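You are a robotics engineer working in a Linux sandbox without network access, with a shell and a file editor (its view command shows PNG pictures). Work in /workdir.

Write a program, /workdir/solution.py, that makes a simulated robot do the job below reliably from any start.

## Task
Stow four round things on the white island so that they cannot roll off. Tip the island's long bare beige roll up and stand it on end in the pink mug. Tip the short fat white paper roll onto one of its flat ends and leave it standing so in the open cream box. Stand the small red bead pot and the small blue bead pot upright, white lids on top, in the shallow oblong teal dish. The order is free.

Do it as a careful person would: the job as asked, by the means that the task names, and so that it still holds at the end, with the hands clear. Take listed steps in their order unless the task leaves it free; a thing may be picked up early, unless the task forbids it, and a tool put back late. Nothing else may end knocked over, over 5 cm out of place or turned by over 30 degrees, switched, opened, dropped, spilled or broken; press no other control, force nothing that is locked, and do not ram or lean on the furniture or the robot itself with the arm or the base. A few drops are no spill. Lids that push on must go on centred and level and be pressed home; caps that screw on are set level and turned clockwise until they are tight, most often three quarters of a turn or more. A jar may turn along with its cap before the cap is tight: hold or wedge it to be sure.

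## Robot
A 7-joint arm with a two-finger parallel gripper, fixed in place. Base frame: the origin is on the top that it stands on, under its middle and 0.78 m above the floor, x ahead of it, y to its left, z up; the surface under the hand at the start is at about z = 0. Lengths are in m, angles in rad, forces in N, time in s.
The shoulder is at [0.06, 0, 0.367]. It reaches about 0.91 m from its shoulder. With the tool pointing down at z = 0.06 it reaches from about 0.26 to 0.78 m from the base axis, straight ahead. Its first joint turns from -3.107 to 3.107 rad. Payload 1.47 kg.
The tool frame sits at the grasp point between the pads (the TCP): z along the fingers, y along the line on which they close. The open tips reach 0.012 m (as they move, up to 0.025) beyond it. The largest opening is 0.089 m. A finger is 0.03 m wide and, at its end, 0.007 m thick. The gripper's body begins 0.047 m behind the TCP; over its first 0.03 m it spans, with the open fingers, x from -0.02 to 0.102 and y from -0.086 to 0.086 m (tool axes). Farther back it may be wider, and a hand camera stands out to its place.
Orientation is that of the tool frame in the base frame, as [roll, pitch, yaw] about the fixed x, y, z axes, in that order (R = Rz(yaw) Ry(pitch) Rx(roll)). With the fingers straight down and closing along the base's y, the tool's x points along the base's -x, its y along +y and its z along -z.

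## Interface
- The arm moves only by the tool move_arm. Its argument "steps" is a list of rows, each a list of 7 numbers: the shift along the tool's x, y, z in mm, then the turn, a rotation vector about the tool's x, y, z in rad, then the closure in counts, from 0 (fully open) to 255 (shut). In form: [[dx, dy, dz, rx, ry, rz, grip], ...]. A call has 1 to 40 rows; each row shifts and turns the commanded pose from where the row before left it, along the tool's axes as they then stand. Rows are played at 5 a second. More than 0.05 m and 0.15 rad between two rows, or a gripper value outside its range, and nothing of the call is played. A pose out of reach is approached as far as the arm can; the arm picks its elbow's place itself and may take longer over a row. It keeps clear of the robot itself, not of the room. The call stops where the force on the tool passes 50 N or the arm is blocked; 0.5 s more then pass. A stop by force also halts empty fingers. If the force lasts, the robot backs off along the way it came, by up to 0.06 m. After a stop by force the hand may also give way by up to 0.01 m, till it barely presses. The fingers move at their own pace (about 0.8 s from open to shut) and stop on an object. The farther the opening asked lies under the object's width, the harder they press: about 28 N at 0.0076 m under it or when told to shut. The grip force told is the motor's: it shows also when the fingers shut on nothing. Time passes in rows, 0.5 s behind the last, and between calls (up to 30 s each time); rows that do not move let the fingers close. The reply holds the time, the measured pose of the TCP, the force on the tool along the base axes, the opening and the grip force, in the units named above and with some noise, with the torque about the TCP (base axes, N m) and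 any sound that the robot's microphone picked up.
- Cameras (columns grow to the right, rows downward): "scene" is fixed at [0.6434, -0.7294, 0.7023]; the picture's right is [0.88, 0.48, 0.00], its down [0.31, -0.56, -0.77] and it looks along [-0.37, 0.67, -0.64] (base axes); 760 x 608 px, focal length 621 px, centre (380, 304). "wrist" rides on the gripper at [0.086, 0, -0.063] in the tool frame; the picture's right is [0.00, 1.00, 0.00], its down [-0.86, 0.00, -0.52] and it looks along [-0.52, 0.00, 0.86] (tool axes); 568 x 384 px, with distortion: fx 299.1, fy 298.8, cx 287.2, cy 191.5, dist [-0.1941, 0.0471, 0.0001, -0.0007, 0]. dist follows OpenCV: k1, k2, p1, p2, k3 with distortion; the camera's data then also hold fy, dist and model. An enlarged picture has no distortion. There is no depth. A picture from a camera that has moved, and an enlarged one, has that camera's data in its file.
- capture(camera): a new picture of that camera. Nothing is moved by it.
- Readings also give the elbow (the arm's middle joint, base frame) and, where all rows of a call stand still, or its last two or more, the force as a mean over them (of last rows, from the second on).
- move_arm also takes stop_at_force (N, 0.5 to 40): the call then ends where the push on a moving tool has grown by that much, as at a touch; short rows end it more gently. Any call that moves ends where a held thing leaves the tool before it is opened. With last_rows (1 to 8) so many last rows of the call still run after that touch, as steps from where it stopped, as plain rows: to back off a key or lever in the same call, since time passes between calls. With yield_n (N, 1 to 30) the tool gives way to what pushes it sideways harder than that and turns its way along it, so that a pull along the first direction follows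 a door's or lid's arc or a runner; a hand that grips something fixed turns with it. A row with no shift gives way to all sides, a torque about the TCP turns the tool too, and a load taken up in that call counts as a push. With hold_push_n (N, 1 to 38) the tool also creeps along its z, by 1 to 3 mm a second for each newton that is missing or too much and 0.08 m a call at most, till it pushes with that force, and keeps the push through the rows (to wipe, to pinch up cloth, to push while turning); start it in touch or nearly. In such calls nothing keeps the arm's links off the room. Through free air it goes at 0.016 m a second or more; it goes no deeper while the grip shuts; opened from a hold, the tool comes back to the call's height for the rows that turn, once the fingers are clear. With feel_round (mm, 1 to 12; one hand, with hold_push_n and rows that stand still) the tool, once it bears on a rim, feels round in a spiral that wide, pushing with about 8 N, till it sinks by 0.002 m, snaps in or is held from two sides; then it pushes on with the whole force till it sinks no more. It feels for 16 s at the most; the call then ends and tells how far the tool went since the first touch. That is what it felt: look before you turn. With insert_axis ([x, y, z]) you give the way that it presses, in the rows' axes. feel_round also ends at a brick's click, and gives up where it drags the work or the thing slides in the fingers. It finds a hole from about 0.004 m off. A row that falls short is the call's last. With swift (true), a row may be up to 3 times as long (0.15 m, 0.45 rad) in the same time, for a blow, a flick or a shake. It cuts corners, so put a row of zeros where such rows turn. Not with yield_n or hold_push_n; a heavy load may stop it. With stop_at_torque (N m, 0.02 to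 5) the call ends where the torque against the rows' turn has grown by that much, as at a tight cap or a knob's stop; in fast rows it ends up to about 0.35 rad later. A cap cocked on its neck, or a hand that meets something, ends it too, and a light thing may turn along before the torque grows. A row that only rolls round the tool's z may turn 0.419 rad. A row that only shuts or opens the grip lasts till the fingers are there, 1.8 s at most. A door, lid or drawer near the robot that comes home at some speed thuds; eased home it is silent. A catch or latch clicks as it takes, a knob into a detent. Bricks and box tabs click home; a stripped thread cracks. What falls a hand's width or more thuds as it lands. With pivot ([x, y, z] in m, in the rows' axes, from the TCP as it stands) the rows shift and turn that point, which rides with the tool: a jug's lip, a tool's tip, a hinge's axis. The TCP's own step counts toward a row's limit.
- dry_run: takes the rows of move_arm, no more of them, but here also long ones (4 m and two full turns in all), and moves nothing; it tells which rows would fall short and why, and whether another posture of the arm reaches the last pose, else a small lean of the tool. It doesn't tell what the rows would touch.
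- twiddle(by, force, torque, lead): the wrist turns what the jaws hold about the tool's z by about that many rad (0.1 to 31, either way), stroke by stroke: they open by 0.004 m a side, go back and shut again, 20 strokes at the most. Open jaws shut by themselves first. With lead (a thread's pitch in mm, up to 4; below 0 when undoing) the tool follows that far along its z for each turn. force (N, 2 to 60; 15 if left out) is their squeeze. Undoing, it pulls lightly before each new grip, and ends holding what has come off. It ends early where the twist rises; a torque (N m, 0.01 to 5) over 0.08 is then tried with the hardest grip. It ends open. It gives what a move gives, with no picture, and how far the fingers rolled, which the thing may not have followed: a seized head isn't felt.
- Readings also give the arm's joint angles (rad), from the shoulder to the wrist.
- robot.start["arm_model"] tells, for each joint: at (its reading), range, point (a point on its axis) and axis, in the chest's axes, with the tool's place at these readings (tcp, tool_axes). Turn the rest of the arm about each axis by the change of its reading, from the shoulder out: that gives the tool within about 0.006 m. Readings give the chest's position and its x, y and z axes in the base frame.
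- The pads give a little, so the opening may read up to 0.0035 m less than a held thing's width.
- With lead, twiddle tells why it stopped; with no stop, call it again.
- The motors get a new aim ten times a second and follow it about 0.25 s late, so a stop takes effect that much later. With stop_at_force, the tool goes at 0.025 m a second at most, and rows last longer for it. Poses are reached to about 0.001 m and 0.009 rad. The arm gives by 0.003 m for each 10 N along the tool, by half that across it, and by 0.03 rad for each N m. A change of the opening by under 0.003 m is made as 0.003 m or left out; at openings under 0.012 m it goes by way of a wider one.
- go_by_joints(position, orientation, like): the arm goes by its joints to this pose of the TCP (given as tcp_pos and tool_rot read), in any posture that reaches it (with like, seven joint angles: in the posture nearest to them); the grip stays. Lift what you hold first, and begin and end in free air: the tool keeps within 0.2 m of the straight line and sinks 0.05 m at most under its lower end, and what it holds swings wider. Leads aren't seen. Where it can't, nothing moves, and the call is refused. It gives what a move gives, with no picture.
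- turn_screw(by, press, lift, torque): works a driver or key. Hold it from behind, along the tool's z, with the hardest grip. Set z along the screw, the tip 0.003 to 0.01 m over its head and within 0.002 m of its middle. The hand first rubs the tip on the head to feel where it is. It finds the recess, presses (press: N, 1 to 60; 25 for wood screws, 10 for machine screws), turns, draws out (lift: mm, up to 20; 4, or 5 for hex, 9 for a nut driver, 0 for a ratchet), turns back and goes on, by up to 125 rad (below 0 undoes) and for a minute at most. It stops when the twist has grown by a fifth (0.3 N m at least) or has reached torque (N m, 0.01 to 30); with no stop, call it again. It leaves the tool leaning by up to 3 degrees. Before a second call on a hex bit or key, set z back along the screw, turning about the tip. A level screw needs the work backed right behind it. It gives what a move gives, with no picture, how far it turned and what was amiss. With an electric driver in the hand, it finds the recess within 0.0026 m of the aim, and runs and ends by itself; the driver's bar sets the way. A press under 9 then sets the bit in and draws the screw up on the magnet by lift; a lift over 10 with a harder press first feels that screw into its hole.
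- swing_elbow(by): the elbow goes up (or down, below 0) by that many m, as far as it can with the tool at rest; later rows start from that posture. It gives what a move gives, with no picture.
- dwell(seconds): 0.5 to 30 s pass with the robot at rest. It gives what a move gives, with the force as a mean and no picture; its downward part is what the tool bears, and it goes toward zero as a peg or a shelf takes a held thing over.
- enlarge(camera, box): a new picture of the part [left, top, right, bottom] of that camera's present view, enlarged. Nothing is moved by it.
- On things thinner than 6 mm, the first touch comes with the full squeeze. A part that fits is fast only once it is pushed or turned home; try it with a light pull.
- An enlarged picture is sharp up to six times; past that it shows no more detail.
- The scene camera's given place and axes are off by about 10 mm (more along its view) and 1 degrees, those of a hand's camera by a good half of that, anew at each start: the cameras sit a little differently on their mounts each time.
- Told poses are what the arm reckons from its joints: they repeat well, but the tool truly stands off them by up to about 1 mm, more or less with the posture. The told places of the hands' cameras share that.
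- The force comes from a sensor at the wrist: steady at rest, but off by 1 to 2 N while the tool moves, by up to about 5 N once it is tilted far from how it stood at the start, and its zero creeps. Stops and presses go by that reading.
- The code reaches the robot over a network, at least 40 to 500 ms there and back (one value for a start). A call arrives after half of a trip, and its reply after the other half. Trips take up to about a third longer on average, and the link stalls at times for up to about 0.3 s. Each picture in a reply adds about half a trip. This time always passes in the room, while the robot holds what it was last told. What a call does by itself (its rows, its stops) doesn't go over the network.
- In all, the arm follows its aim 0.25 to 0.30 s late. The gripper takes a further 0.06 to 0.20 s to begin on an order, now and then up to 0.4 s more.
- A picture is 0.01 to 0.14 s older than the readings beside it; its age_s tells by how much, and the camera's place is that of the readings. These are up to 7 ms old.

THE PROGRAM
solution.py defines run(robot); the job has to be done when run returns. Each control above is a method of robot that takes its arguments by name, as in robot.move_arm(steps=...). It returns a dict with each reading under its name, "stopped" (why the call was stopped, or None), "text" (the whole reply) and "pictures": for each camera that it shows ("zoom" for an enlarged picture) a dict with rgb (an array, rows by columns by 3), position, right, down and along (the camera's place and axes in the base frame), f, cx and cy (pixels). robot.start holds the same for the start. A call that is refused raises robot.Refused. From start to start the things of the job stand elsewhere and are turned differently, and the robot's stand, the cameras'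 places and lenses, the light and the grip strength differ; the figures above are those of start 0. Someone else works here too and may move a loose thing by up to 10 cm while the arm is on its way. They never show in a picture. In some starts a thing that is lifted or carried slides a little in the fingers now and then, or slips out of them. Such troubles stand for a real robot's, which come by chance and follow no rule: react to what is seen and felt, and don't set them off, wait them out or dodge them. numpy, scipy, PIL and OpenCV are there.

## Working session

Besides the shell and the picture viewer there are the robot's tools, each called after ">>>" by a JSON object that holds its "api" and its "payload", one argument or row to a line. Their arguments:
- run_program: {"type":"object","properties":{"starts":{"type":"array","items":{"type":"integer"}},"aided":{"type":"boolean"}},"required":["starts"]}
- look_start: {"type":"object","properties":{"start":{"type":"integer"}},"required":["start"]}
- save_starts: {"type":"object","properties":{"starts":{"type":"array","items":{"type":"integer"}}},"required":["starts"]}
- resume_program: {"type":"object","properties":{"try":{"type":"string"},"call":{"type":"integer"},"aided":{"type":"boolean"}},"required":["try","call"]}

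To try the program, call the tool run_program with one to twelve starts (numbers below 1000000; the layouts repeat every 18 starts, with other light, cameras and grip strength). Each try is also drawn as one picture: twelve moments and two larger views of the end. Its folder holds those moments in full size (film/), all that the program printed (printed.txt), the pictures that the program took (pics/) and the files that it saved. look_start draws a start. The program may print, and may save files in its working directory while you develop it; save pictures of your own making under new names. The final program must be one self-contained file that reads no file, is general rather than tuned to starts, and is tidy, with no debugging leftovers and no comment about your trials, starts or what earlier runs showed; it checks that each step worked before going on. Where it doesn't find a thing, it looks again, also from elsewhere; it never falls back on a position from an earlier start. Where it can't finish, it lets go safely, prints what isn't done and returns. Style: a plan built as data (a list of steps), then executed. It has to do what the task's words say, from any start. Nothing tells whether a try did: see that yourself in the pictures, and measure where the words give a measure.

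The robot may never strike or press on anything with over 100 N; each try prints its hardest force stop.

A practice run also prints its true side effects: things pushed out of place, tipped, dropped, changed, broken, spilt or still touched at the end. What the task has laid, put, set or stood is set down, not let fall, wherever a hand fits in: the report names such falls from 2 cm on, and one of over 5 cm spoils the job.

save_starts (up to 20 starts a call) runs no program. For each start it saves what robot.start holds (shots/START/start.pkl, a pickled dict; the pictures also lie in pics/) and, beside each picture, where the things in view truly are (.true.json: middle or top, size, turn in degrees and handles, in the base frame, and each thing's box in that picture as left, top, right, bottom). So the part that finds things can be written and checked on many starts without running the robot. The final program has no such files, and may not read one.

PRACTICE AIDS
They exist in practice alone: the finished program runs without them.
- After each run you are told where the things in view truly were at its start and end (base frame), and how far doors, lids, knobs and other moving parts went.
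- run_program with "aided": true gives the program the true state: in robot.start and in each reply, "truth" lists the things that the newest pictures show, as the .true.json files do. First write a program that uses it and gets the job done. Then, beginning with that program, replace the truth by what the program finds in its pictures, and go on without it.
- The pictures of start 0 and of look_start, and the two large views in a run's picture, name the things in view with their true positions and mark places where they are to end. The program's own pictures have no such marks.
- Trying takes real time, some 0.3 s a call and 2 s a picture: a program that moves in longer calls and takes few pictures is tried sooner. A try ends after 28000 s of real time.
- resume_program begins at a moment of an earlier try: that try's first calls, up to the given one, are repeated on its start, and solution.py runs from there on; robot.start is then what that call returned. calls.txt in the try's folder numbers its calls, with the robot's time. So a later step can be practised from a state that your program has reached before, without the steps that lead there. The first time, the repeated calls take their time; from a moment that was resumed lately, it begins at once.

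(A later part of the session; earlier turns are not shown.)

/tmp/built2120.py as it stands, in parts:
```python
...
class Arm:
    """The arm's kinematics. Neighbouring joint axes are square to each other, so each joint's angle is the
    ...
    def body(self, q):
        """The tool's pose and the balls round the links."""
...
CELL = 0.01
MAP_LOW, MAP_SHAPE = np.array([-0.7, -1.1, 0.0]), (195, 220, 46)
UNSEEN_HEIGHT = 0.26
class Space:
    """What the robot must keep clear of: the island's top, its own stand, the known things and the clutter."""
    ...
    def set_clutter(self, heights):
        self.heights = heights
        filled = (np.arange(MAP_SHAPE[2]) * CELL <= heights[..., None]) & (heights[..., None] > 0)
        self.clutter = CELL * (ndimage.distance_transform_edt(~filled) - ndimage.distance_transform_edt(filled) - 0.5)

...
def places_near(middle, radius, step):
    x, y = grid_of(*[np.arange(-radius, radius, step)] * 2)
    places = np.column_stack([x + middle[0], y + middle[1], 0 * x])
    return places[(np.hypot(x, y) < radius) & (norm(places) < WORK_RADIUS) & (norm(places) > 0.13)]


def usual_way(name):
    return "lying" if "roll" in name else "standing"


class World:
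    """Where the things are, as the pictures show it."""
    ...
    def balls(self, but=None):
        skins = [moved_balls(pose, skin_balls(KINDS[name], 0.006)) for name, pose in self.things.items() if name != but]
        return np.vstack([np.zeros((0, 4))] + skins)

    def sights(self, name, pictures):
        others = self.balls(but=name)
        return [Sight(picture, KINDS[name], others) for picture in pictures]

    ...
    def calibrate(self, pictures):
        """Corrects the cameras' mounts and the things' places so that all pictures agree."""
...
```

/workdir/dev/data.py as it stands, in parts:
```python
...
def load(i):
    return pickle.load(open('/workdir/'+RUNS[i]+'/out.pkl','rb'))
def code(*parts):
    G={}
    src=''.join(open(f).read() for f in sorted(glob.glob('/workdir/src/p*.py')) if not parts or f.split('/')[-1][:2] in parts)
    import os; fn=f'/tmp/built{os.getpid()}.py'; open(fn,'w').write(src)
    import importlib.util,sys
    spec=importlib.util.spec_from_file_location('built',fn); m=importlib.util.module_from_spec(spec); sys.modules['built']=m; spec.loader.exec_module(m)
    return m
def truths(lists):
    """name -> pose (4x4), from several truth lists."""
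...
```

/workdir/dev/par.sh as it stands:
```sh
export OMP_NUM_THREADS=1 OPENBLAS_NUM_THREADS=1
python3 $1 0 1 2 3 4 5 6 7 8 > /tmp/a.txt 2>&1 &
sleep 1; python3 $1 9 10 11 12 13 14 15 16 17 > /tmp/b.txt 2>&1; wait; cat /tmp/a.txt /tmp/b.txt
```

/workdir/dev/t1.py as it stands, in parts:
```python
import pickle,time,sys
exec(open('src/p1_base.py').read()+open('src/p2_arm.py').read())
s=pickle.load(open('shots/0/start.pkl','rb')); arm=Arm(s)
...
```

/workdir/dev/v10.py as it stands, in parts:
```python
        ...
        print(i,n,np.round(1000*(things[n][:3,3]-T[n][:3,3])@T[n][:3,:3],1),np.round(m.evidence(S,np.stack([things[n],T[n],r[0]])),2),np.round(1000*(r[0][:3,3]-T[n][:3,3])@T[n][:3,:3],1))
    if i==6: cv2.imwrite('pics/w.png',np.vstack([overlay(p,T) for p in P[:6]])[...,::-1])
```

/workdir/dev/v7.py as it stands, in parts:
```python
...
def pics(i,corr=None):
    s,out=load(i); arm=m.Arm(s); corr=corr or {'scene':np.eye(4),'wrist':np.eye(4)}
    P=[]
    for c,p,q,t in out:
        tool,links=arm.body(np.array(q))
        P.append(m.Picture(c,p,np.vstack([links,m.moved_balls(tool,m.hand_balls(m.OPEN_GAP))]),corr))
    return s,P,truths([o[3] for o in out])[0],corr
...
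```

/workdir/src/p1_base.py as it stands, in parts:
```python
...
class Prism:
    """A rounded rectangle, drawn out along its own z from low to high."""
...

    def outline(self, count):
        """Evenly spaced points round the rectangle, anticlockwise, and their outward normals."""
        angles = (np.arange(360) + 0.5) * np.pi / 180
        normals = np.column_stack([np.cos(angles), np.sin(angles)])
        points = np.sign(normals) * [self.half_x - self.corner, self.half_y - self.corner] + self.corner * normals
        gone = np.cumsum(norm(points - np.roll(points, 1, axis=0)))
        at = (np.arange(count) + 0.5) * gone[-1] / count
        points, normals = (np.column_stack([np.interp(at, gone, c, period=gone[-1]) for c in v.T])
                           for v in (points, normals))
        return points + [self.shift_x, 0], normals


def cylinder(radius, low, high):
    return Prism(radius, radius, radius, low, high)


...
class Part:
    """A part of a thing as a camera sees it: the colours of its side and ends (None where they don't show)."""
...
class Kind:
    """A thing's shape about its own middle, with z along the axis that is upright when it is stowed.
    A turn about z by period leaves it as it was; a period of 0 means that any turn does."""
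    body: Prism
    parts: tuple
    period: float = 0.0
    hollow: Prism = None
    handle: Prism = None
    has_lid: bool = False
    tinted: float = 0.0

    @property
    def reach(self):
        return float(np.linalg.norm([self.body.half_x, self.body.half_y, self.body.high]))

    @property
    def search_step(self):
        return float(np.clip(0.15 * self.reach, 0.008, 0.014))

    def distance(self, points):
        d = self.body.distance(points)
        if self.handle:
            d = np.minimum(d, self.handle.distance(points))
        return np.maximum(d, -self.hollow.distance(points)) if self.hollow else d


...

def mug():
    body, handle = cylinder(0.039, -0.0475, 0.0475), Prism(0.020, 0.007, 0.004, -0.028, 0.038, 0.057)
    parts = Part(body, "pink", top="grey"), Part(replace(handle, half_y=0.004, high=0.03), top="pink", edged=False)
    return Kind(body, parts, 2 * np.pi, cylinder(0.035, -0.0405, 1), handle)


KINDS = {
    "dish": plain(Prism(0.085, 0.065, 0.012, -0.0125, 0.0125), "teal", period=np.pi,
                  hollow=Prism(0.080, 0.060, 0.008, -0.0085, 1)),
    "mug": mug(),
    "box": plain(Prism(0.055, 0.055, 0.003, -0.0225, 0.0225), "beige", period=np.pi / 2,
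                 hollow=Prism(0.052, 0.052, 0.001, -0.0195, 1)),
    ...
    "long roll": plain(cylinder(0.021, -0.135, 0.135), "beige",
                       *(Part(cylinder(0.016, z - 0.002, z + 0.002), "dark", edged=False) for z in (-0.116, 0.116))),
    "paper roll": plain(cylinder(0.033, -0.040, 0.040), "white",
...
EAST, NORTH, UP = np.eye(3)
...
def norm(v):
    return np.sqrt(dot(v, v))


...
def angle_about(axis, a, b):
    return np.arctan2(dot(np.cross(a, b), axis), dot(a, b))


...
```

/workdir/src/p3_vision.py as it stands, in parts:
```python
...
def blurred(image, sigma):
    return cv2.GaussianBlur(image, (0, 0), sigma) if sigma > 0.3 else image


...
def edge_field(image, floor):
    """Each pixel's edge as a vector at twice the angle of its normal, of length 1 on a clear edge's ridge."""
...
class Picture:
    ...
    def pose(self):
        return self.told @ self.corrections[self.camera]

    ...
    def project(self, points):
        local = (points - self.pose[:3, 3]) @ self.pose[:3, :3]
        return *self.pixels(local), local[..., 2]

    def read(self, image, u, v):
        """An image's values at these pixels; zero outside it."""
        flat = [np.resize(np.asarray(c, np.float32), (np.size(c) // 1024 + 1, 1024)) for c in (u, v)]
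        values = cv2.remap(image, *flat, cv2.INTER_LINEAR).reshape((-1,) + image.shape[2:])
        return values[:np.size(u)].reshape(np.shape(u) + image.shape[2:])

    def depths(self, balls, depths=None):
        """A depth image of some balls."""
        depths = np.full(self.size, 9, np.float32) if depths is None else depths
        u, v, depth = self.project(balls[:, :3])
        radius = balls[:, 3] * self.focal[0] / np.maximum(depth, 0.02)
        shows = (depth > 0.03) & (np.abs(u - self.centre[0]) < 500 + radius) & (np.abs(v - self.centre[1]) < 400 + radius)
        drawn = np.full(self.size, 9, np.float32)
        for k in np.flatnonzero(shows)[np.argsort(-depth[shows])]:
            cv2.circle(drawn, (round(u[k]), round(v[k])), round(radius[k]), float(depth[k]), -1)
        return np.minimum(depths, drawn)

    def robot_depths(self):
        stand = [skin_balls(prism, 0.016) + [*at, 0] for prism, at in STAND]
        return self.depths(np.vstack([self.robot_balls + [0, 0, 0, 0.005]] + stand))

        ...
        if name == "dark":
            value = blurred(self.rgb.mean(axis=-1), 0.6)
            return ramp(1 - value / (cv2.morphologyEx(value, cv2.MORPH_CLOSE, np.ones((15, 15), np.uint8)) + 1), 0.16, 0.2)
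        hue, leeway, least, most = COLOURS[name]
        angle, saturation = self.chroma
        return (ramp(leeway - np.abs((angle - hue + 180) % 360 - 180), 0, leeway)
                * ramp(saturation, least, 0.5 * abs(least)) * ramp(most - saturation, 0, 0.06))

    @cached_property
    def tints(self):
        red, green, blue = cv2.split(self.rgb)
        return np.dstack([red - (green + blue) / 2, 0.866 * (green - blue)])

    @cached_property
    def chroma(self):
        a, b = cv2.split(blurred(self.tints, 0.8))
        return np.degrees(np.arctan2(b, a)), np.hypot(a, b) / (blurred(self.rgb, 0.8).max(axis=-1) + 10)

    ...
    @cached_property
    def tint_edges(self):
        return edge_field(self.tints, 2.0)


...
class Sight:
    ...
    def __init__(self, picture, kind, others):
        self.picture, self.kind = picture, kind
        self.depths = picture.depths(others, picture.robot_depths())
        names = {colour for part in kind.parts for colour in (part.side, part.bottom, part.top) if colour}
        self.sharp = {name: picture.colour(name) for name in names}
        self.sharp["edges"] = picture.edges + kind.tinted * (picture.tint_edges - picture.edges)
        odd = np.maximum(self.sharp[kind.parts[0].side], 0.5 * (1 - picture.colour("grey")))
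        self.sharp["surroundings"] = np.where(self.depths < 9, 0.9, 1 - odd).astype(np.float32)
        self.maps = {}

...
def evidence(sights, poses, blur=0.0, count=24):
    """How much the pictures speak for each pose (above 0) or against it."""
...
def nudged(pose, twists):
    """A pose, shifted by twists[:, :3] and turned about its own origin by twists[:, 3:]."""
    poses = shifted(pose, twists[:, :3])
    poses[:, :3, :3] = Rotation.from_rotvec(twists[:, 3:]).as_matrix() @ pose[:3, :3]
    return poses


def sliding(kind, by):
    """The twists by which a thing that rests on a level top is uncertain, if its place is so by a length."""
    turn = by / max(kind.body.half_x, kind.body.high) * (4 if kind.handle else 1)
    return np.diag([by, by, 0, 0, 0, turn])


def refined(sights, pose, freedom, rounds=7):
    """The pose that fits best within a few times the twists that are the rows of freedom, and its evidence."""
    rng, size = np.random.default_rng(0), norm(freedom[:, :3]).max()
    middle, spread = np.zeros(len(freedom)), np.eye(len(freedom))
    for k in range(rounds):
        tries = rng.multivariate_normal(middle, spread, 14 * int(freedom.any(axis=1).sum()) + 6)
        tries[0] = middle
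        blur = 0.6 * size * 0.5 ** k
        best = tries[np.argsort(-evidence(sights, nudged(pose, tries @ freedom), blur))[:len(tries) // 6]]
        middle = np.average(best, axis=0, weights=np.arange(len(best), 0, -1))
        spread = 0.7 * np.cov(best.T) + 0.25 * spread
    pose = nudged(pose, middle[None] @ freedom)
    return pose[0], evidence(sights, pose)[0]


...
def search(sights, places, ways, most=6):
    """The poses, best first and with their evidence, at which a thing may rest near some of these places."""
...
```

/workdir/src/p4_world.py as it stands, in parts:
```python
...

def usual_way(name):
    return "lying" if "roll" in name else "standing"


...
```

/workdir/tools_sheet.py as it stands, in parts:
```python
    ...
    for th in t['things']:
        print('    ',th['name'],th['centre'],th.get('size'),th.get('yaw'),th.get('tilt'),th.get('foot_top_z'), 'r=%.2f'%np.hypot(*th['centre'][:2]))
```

```bash
cd /workdir; python3 - <<'E'
s=open('src/p1_base.py').read()
s=s.replace("    tinted: float = 0.0\n","")
s=s.replace("    def outline(self, count):","    @cache\n    def outline(self, count):")
s=s.replace("cylinder(0.016, z - 0.002, z + 0.002), \"dark\", edged=False) for z in (-0.116, 0.116)","cylinder(0.018, z - 0.002, z + 0.002), \"dark\", edged=False) for z in (-0.112, 0.112)")
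a=s.index('def mug():'); b=s.index('KINDS = {')
s=s[:a]+'''def mug():
    parts = (Part(cylinder(0.037, -0.0475, 0.0475), "pink", top="grey"),
             Part(Prism(0.005, 0.005, 0.005, -0.010, 0.028, 0.069), "pink", top="pink", edged=False))
    return Kind(cylinder(0.039, -0.0475, 0.0475), parts, 2 * np.pi, cylinder(0.034, -0.0405, 1),
                Prism(0.021, 0.009, 0.004, -0.03, 0.04, 0.057))


'''+s[b:]
open('src/p1_base.py','w').write(s)
s=open('src/p3_vision.py').read()
s=s.replace('''picture.edges + kind.tinted * (picture.tint_edges - picture.edges)''','''picture.edges if "white" in names else picture.coloured_edges''')
s=s.replace('''    def tint_edges(self):
        return edge_field(self.tints, 2.0)''','''    def coloured_edges(self):
        return 0.4 * self.edges + 0.6 * edge_field(self.tints, 2.0)''')
s=s.replace('''    @cached_property
    def tints''','''    @property
    def tints''')
s=s.replace('''        flat = [np.resize(np.asarray(c, np.float32), (np.size(c) // 1024 + 1, 1024)) for c in (u, v)]
        values = cv2.remap(image, *flat, cv2.INTER_LINEAR).reshape((-1,) + image.shape[2:])
        return values[:np.size(u)].reshape(np.shape(u) + image.shape[2:])''','''        flat = np.zeros((2, u.size // 256 + 1, 256), np.float32)
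        flat.reshape(2, -1)[:, :u.size] = u.ravel(), v.ravel()
        values = cv2.remap(image, *flat, cv2.INTER_LINEAR).reshape((-1,) + image.shape[2:])
        return values[:u.size].reshape(u.shape + image.shape[2:])''')
s=s.replace('''    def robot_depths(self):''','''    @cached_property
    def robot_depths(self):''').replace("picture.robot_depths()","picture.robot_depths")
s=s.replace('''    def depths(self, balls, depths=None):
        """A depth image of some balls."""
        depths = np.full(self.size, 9, np.float32) if depths is None else depths
''','''    def depths(self, balls):
        """A depth image of some balls."""
''').replace("        return np.minimum(depths, drawn)\n","        return drawn\n").replace("picture.depths(others, picture.robot_depths)","np.minimum(picture.depths(others), picture.robot_depths)")
s=s.replace('''        for k in np.flatnonzero(shows)[np.argsort(-depth[shows])]:
            cv2.circle(drawn, (round(u[k]), round(v[k])), round(radius[k]), float(depth[k]), -1)''','''        order = np.flatnonzero(shows)[np.argsort(-depth[shows])]
        for (x, y, r), z in zip(np.rint([u, v, radius]).astype(int).T[order].tolist(), depth[order].tolist()):
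            cv2.circle(drawn, (x, y), r, z, -1)''')
s=s.replace('''    pose = nudged(pose, middle[None] @ freedom)
    return pose[0], evidence(sights, pose)[0]''','''    poses = nudged(pose, middle[None] @ freedom)
    if sights[0].kind.handle:
        poses = nudged(poses[0], np.outer(np.linspace(0, 2 * np.pi, 60, endpoint=False), [0, 0, 0, *UP]))
    scores = evidence(sights, poses)
    return poses[np.argmax(scores)], scores.max()''')
s=s.replace("turn = by / max(kind.body.half_x, kind.body.high) * (4 if kind.handle else 1)","turn = by / max(kind.body.half_x, kind.body.high)")
open('src/p3_vision.py','w').write(s)
E
cat > dev/v9.py <<'E'
from v7 import *
import v7
m=v7.m=code('p1','p2','p3','p4')
def build(i,verbose=True):
    s,P,T,corr=pics(i); w=m.World(m.Space(m.Arm(s))); 
    for p in P: p.corrections=w.corrections
    W=[p for p in P if p.camera=='wrist']
    t=time.time(); line=f'{i:2d} '
    for names,pp in ((('dish','box','mug','long roll'),W[:5]),(('red pot','blue pot','paper roll'),P[:7])):
      for n in names:
        kind=m.KINDS[n]
        f=m.search(w.sights(n,pp),m.places_near((0,0),1.05,kind.search_step),[m.usual_way(n)])
        d=[np.linalg.norm(p[:2,3]-T[n][:2,3]) for p,e in f]
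        good=[e for (p,e),dd in zip(f,d) if dd<0.04]; bad=[e for (p,e),dd in zip(f,d) if dd>=0.04]
        line+=f'|{n[:4]} {max(good,default=-1):5.2f} {max(bad,default=-1):5.2f}'
        if f[0][1]>0.05: w.things[n]=f[0][0]
      w.calibrate(P[:7] if pp is not P and 'dish' in names else P)
    if verbose: print(line,round(time.time()-t,1))
    line='   '
    for n,p in w.things.items():
            ax=2 if 'roll' in n else 0; per=m.KINDS[n].period or np.pi
            a=(m.angle_about(m.UP,p[:3,ax],T[n][:3,ax])+per/2)%per-per/2
            line+=f'|{n[:4]} {1000*np.linalg.norm(p[:2,3]-T[n][:2,3]):4.1f} {0 if "pot" in n else np.degrees(a):6.1f}'
    if verbose: print(line,flush=True)
    return s,P,T,w
if __name__=='__main__':
  import gc
  for i in map(int,sys.argv[1:]):
    s,P,T,w=build(i)
    pickle.dump((w.things,w.corrections),open(f'/tmp/cal{i}.pkl','wb')); gc.collect()
E
bash dev/par.sh dev/v9.py
```

```text
 0 |dish  1.36 -1.00|box  2.02  0.06|mug  1.16 -0.00|long  0.91  0.06|red   0.95  0.00|blue  1.08 -0.21|pape  2.05  0.40 30.5
   |dish  0.9   -1.0|box  1.4   -0.4|mug  1.3   -1.0|long  1.7    0.3|red   0.2    0.0|blue  1.3    0.0|pape  0.7   -0.1
 1 |dish  1.26 -1.00|box  1.01 -0.30|mug  0.19 -0.01|long  0.96 -0.01|red   0.96 -0.02|blue  0.90 -0.01|pape  1.87  0.35 25.2
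   |dish  0.9   -0.3|box  1.5   -0.4|mug  1.9   -1.0|long  1.7   -0.1|red   2.8    0.0|blue  2.0    0.0|pape  1.8   -0.7
 2 |dish  2.31 -1.00|box  1.45  0.08|mug  1.19 -0.01|long  0.95 -0.04|red   0.55  0.00|blue  0.79  0.13|pape  2.18  0.58 28.7
   |dish  2.0    0.1|box  1.2   -0.2|mug  1.6   -1.1|long  0.9    0.4|red   0.7    0.0|blue  0.5    0.0|pape  0.4    0.3
 3 |dish  1.33 -1.00|box  2.66 -0.21|mug  1.99 -0.03|long  1.48 -0.16|red   0.94 -0.15|blue  0.92 -1.60|pape  2.39  0.40 25.4
   |dish  0.6    0.1|box  1.0   -0.6|mug  0.1   -0.5|long  1.6   -0.3|red   1.0    0.0|blue  1.3    0.0|pape  0.9   -0.6
 4 |dish  2.62 -1.00|box  2.92 -0.03|mug  1.51  0.00|long  1.47  0.30|red   1.06  0.05|blue  1.14 -0.02|pape  3.26  0.05 28.0
   |dish  2.9   -0.4|box  3.1   -0.9|mug  4.3   -0.8|long  2.3   -0.4|red   2.5    0.0|blue  3.4    0.0|pape  3.3    0.2
 5 |dish  2.19 -1.00|box  1.96 -0.01|mug  0.85 -0.00|long  1.58 -0.16|red   0.98  0.09|blue  1.34 -0.27|pape  2.95  0.87 26.3
   |dish  3.6    0.5|box  2.2   -0.1|mug  3.5   -1.2|long  1.8    0.7|red   2.0    0.0|blue  1.8    0.0|pape  1.3    0.2
 6 |dish  2.43 -1.00|box  2.63 -0.42|mug  1.53 -0.00|long  2.41 -0.10|red   1.12  0.12|blue  0.81 -0.13|pape  2.70  0.54 24.6
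   |dish  1.0    0.4|box  1.9   -0.1|mug  1.4    0.6|long  0.9    0.5|red   1.9    0.0|blue  3.7    0.0|pape  0.5    0.4
 7 |dish  1.61 -1.00|box  1.73  0.11|mug  1.30 -0.15|long  1.29  0.06|red   0.93  0.13|blue  0.64 -0.00|pape  2.50  0.17 28.6
   |dish  1.9   -0.1|box  1.2   -0.7|mug  1.9    2.5|long  0.2    0.2|red   0.4    0.0|blue  0.2    0.0|pape  0.8    0.7
 8 |dish  1.47 -1.00|box  1.17  0.02|mug  0.28 -0.02|long  0.46 -0.12|red   0.59  0.04|blue  0.49  0.00|pape  1.26  0.81 28.9
   |dish  3.5   -0.4|box  0.8   -0.2|mug  1.6    0.3|long  2.2    0.7|red   0.7    0.0|blue  0.9    0.0|pape  0.7    0.6
 9 |dish  2.10 -1.00|box  1.68 -0.02|mug  0.94 -0.00|long  0.47 -0.09|red   0.98 -0.08|blue  1.02 -0.23|pape  2.87  0.54 28.1
   |dish  0.7   -0.6|box  0.8   -0.1|mug  1.6   -1.9|long  1.3    0.3|red   1.4    0.0|blue  1.6    0.0|pape  0.3   -0.6
10 |dish  2.15  0.21|box  2.37  0.14|mug  1.23 -0.00|long  0.91 -0.14|red   0.74  0.02|blue  0.74  0.03|pape  2.69  0.37 28.9
   |dish  5.8    0.1|box  1.8   -0.2|mug  3.4    0.6|long  1.1    0.0|red   2.0    0.0|blue  3.1    0.0|pape  1.5   -0.0
11 |dish  2.13 -1.00|box  1.85 -1.00|mug  0.87 -0.00|long  0.97 -0.26|red   0.77 -0.18|blue  1.17 -0.99|pape  3.03  0.47 28.9
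   |dish  0.8   -0.9|box  0.4   -0.6|mug  1.3    0.1|long  1.4   -0.0|red   0.2    0.0|blue  2.0    0.0|pape  1.0   -0.2
12 |dish  2.16 -1.00|box  1.84 -0.00|mug  1.13 -0.00|long  1.27 -0.03|red   1.07  0.02|blue  1.17 -0.68|pape  2.22 -0.04 23.0
   |dish  0.7   -0.2|box  0.8   -0.0|mug  1.5    1.1|long  1.1   -0.5|red   0.3    0.0|blue  0.8    0.0|pape  0.7    0.2
13 |dish  2.01 -1.00|box  2.59 -1.00|mug  1.54 -0.01|long  1.01 -0.18|red   0.98  0.01|blue  0.86 -0.09|pape  1.35  0.51 27.5
   |dish  2.7    0.3|box  0.7   -0.6|mug  1.7    4.9|long  0.8    0.0|red   0.9    0.0|blue  0.8    0.0|pape  0.7   -0.4
14 |dish  1.84 -1.00|box  1.29 -0.03|mug  0.50 -0.00|long  0.49  0.09|red   1.10 -0.02|blue  1.38 -0.35|pape  2.79  0.50 26.0
   |dish  1.5   -0.4|box  1.5    0.7|mug  0.5    0.7|long  0.9   -0.1|red   0.9    0.0|blue  1.0    0.0|pape  1.4    0.2
15 |dish  1.51 -1.00|box  1.15 -1.00|mug  0.32 -0.18|long  0.42 -0.21|red   0.98  0.03|blue  1.02 -0.32|pape  2.56 -0.01 26.9
   |dish  2.4   -0.9|box  1.1    0.1|mug  1.7    0.6|long  1.0    0.3|red   1.7    0.0|blue  2.5    0.0|pape  1.2    0.3
16 |dish  2.09 -1.00|box  2.15 -0.18|mug  1.21  0.00|long  1.25 -0.24|red   0.57  0.15|blue  1.04 -0.12|pape  1.75  0.50 24.9
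   |dish  0.9   -0.8|box  1.0   -0.3|mug  1.6    1.0|long  1.4   -0.0|red   0.9    0.0|blue  0.8    0.0|pape  0.9    1.2
17 |dish  2.12 -1.00|box  1.91  0.03|mug  0.85 -0.00|long  1.04 -0.04|red   0.75  0.06|blue  0.70 -0.23|pape  2.52  0.75 24.4
   |dish  2.5   -0.6|box  1.3   -0.0|mug  1.2   -0.5|long  1.0    0.0|red   2.1    0.0|blue  1.3    0.0|pape  2.2    0.8
```

```bash
cd /workdir
python3 - <<'E'
s=open('src/p3_vision.py').read()
s=s.replace('''    def read(self, image, u, v):''','''    def ground_points(self):
        """Where each pixel's ray meets the level of the island's top."""
        v, u = np.indices(self.size, np.float32)
        camera = np.array([[self.focal[0], 0, self.centre[0]], [0, self.focal[1], self.centre[1]], [0, 0, 1]])
        rays = cv2.undistortPoints(np.dstack([u, v]).reshape(-1, 1, 2), camera, self.lens).reshape(*self.size, 2)
        rays = rays @ self.pose[:3, :2].T + self.pose[:3, 2]
        return self.pose[:3, 3] + rays * self.pose[2, 3] / np.maximum(-rays[..., 2:], 0.01)

    def bare_top(self):
        """Which pixels look like the island's bare top: grey, light and smooth."""
        value = blurred(self.rgb.mean(axis=-1), 0.8)
        grain = np.abs(value - cv2.medianBlur(np.clip(value, 0, 255).astype(np.uint8), 11))
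        return (self.chroma[1] < 0.075) & (value > 0.35 * np.percentile(value, 80)) & (grain < 0.07 * value + 3)

    def read(self, image, u, v):''')
open('src/p3_vision.py','w').write(s)
s=open('src/p4_world.py').read()
s=s.replace('''def usual_way''','''def grown(mask, radius):
    disc = cv2.getStructuringElement(cv2.MORPH_ELLIPSE, (2 * radius + 1,) * 2)
    return cv2.dilate(mask.astype(np.uint8), disc) > 0


def usual_way''')
s+='''
    def map_clutter(self, pictures):
        """Maps how high other things may stand. Wherever a picture shows the bare top, the way to it is free.
        Of what is left, that counts as flat which never hides a bit of the top that shows from elsewhere."""
        cells = np.indices(MAP_SHAPE).reshape(3, -1).T.astype(np.int16)
        floor = MAP_LOW + CELL * cells[::MAP_SHAPE[2]]
        views, bare_floor, sides_seen = [], np.zeros(len(floor), bool), np.zeros((8, len(floor)), bool)
        for picture in pictures:
            robot = picture.robot_depths < 9
            known, bare = grown(robot | (picture.depths(self.balls()) < 9), 2), picture.bare_top()
            clear = (~grown(known | ~bare, 3)).astype(np.float32)
            u, v, depth = picture.project(floor)
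            bare_floor |= (picture.read(clear, u, v) > 0.9) & (depth > 0)
            way = picture.pose[:3, 3] - floor
            side = (np.arctan2(way[:, 1], way[:, 0]) * 4 / np.pi % 8).astype(int) % 8
            sides_seen[side, np.arange(len(floor))] |= (picture.read(np.float32(~robot), u, v) > 0.9) & (depth > 0)
            views.append((picture, clear, ~known & ~bare))
        for picture, clear, _ in views:
            u, v, depth = picture.project((MAP_LOW + CELL * cells).astype(np.float32))
            cells = cells[(picture.read(clear, u, v) < 0.9) | (depth < 0.02)]
        hull, witnesses = np.zeros(MAP_SHAPE[:2]), np.zeros(len(cells))
        np.maximum.at(hull, tuple(cells[:, :2].T), CELL * (cells[:, 2] + 0.5))
        for picture, _, odd in views:
            ground = ((picture.ground_points() - MAP_LOW) / CELL).astype(np.float32)
            behind = picture.read(np.float32(bare_floor.reshape(MAP_SHAPE[:2])), ground[..., 1], ground[..., 0])
            u, v, depth = picture.project(MAP_LOW + CELL * cells)
            witnesses += (picture.read(np.float32(grown(odd & (behind > 0.9), 1)), u, v) > 0.5) & (depth > 0)
        proven = np.zeros(MAP_SHAPE[:2])
        np.maximum.at(proven, tuple(cells[witnesses >= 2, :2].T), CELL * (cells[witnesses >= 2, 2] + 0.5))
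        well_seen = (sides_seen.sum(axis=0) >= 3).reshape(MAP_SHAPE[:2])
        self.debug = hull, proven, well_seen, bare_floor.reshape(MAP_SHAPE[:2])
        limit = np.maximum(ndimage.maximum_filter(proven + 0.02 * (proven > 0), 7), np.where(well_seen, 0, UNSEEN_HEIGHT))
        self.space.set_clutter(np.minimum(hull, limit))
'''
open('src/p4_world.py','w').write(s)
E
cat > dev/v12.py <<'E'
from v9 import *
import gc
def hm(h,ts=None,things=None,k=4):
    im=cv2.applyColorMap((np.sqrt(np.clip(h/0.45,0,1))*255).astype(np.uint8),cv2.COLORMAP_TURBO); im[h<=0]=255
    im=cv2.resize(im,None,fx=k,fy=k,interpolation=cv2.INTER_NEAREST)
    def px(p): return (int(((p[1]-m.MAP_LOW[1])/m.CELL+.5)*k),int(((p[0]-m.MAP_LOW[0])/m.CELL+.5)*k))
    for t in ts or []:
        if 'size' in t and 'yaw' in t:
            a=np.radians(t['yaw']); R=np.array([[np.cos(a),np.sin(a)],[-np.sin(a),np.cos(a)]])
            c=np.array([[1,1],[1,-1],[-1,-1],[-1,1]])*np.array(t['size'][:2])/2@R+t['centre'][:2]
            cv2.polylines(im,[np.array([px(p) for p in c])],True,(0,0,0),1)
            cv2.putText(im,t['name'][:5]+' %d'%(1000*t['foot_top_z'][1]),px(t['centre']),0,0.35,(0,0,0))
        elif 'corners' in t: cv2.polylines(im,[np.array([px(p) for p in t['corners']])],True,(255,0,255),1)
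    cv2.circle(im,px((0,0)),5,(0,0,0),-1)
    return im[30*k:180*k,25*k:195*k]
if __name__=='__main__':
  ims=[]
  for i in map(int,sys.argv[1:]):
    s,P,T,corr=pics(i); things,c=pickle.load(open(f'/tmp/cal{i}.pkl','rb')); corr.update(c)
    w=m.World(m.Space(m.Arm(s))); w.things.update(things); t=time.time(); w.map_clutter(P); print(i,time.time()-t)
    ts=truths([o[3] for o in load(i)[1]])[1]
    pickle.dump(w.space.heights,open(f'/tmp/map{i}.pkl','wb'))
    ims.append(np.hstack([hm(w.debug[0],ts),hm(w.debug[1],ts),hm(w.space.heights,ts)])); del P; gc.collect()
  cv2.imwrite('pics/w.png',np.vstack(ims))
E
python3 dev/v12.py 5 8 10
```

```text
5 3.580413579940796
8 3.3503127098083496
10 3.082639455795288
```

View /workdir/pics/w.png

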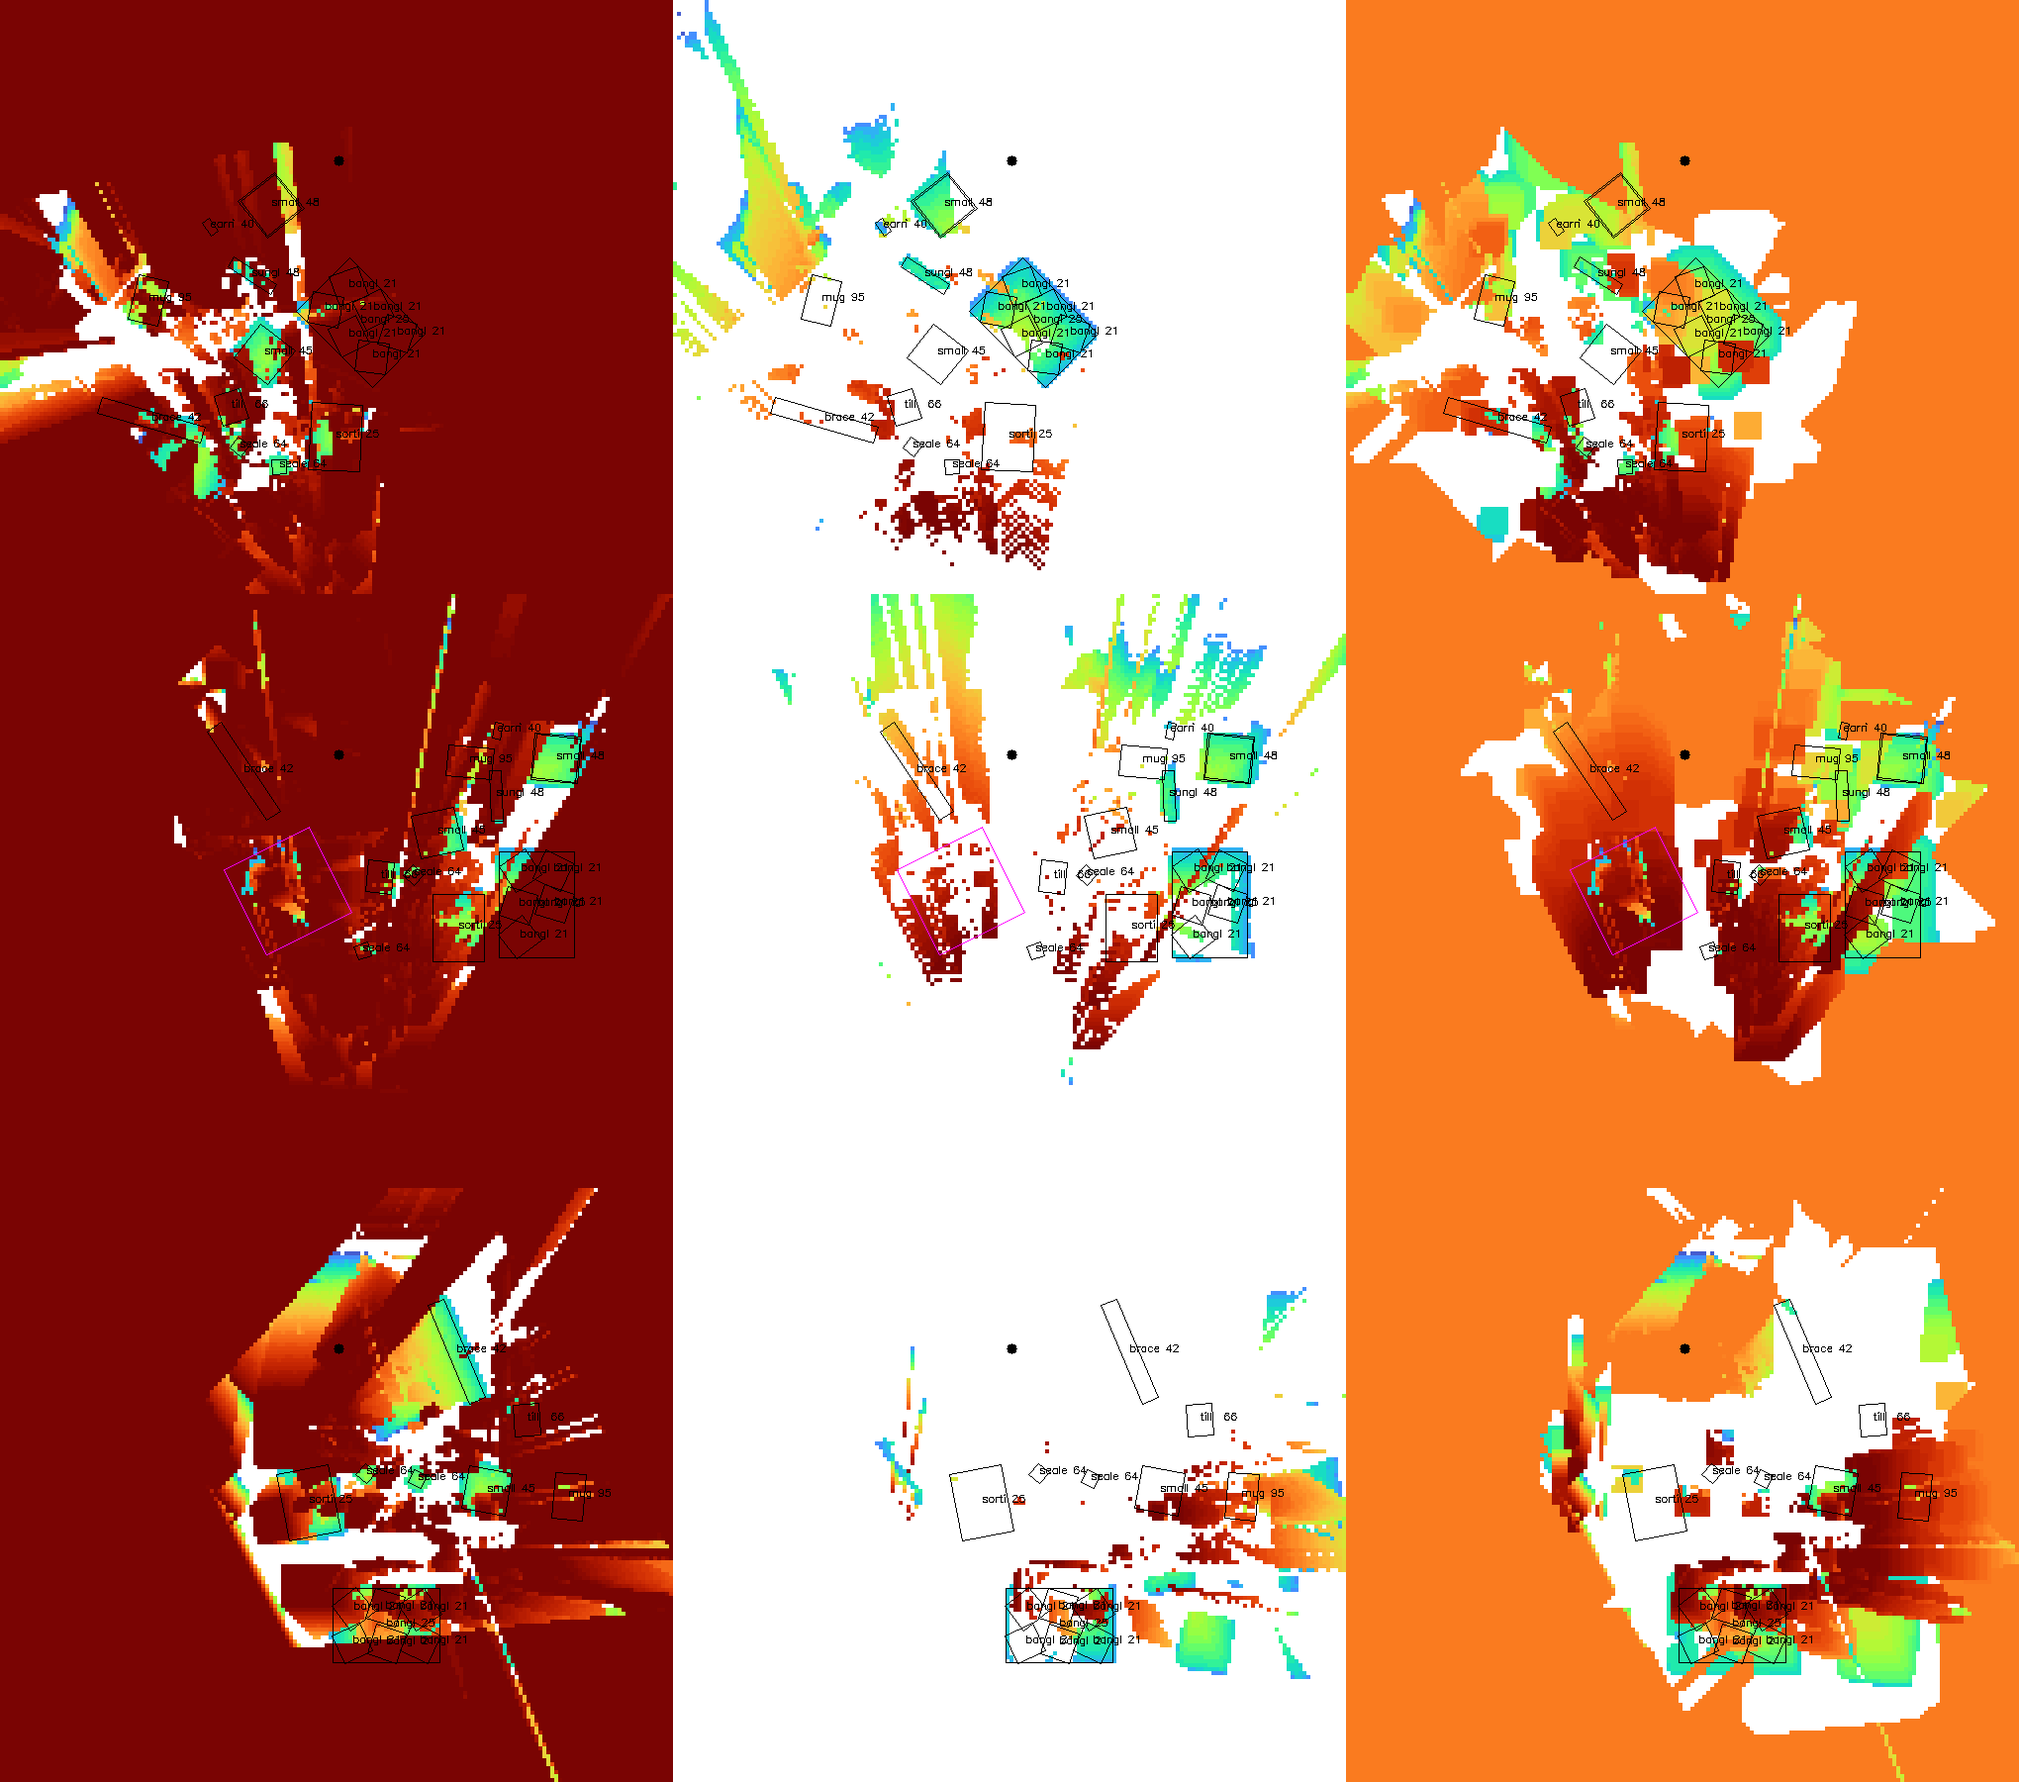

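```bash
cd /workdir; python3 - <<'E'
s=open('src/p4_world.py').read()
a=s.index('        hull, witnesses = np.zeros'); 
s=s[:a]+'''        witnesses = np.zeros(len(cells))
        for picture, _, odd in views:
            ground = ((picture.ground_points() - MAP_LOW) / CELL).astype(np.float32)
            behind = picture.read(np.float32(bare_floor.reshape(MAP_SHAPE[:2])), ground[..., 1], ground[..., 0])
            u, v, depth = picture.project(MAP_LOW + CELL * cells)
            witnesses += (picture.read(np.float32(grown(odd & (behind > 0.9), 1)), u, v) > 0.5) & (depth > 0)
        volume = np.zeros(MAP_SHAPE, np.int8)
        volume[tuple(cells.T)] = 1 + witnesses
        levels = CELL * (np.arange(MAP_SHAPE[2]) + 0.5)
        grounded = (levels * np.logical_and.accumulate(volume > 0, axis=2)).max(axis=2)
        held_up = levels <= ndimage.maximum_filter(grounded, 9)[..., None]
        sure = ((volume > 2) & held_up) | ((volume > 3) & (levels < UNSEEN_HEIGHT))
        proven, hull = (levels * sure).max(axis=2), (levels * (sure | ((volume > 0) & held_up))).max(axis=2)
        well_seen = (sides_seen.sum(axis=0) >= 3).reshape(MAP_SHAPE[:2])
        self.debug = hull, proven, well_seen, bare_floor.reshape(MAP_SHAPE[:2])
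        limit = np.maximum(ndimage.maximum_filter(proven + 0.02 * (proven > 0), 7), np.where(well_seen, 0, UNSEEN_HEIGHT))
        self.space.set_clutter(np.minimum(hull, limit))
'''
open('src/p4_world.py','w').write(s)
E
python3 dev/v12.py 5 8 10
```

```text
5 2.8799185752868652
8 2.8297805786132812
10 2.7540366649627686
```

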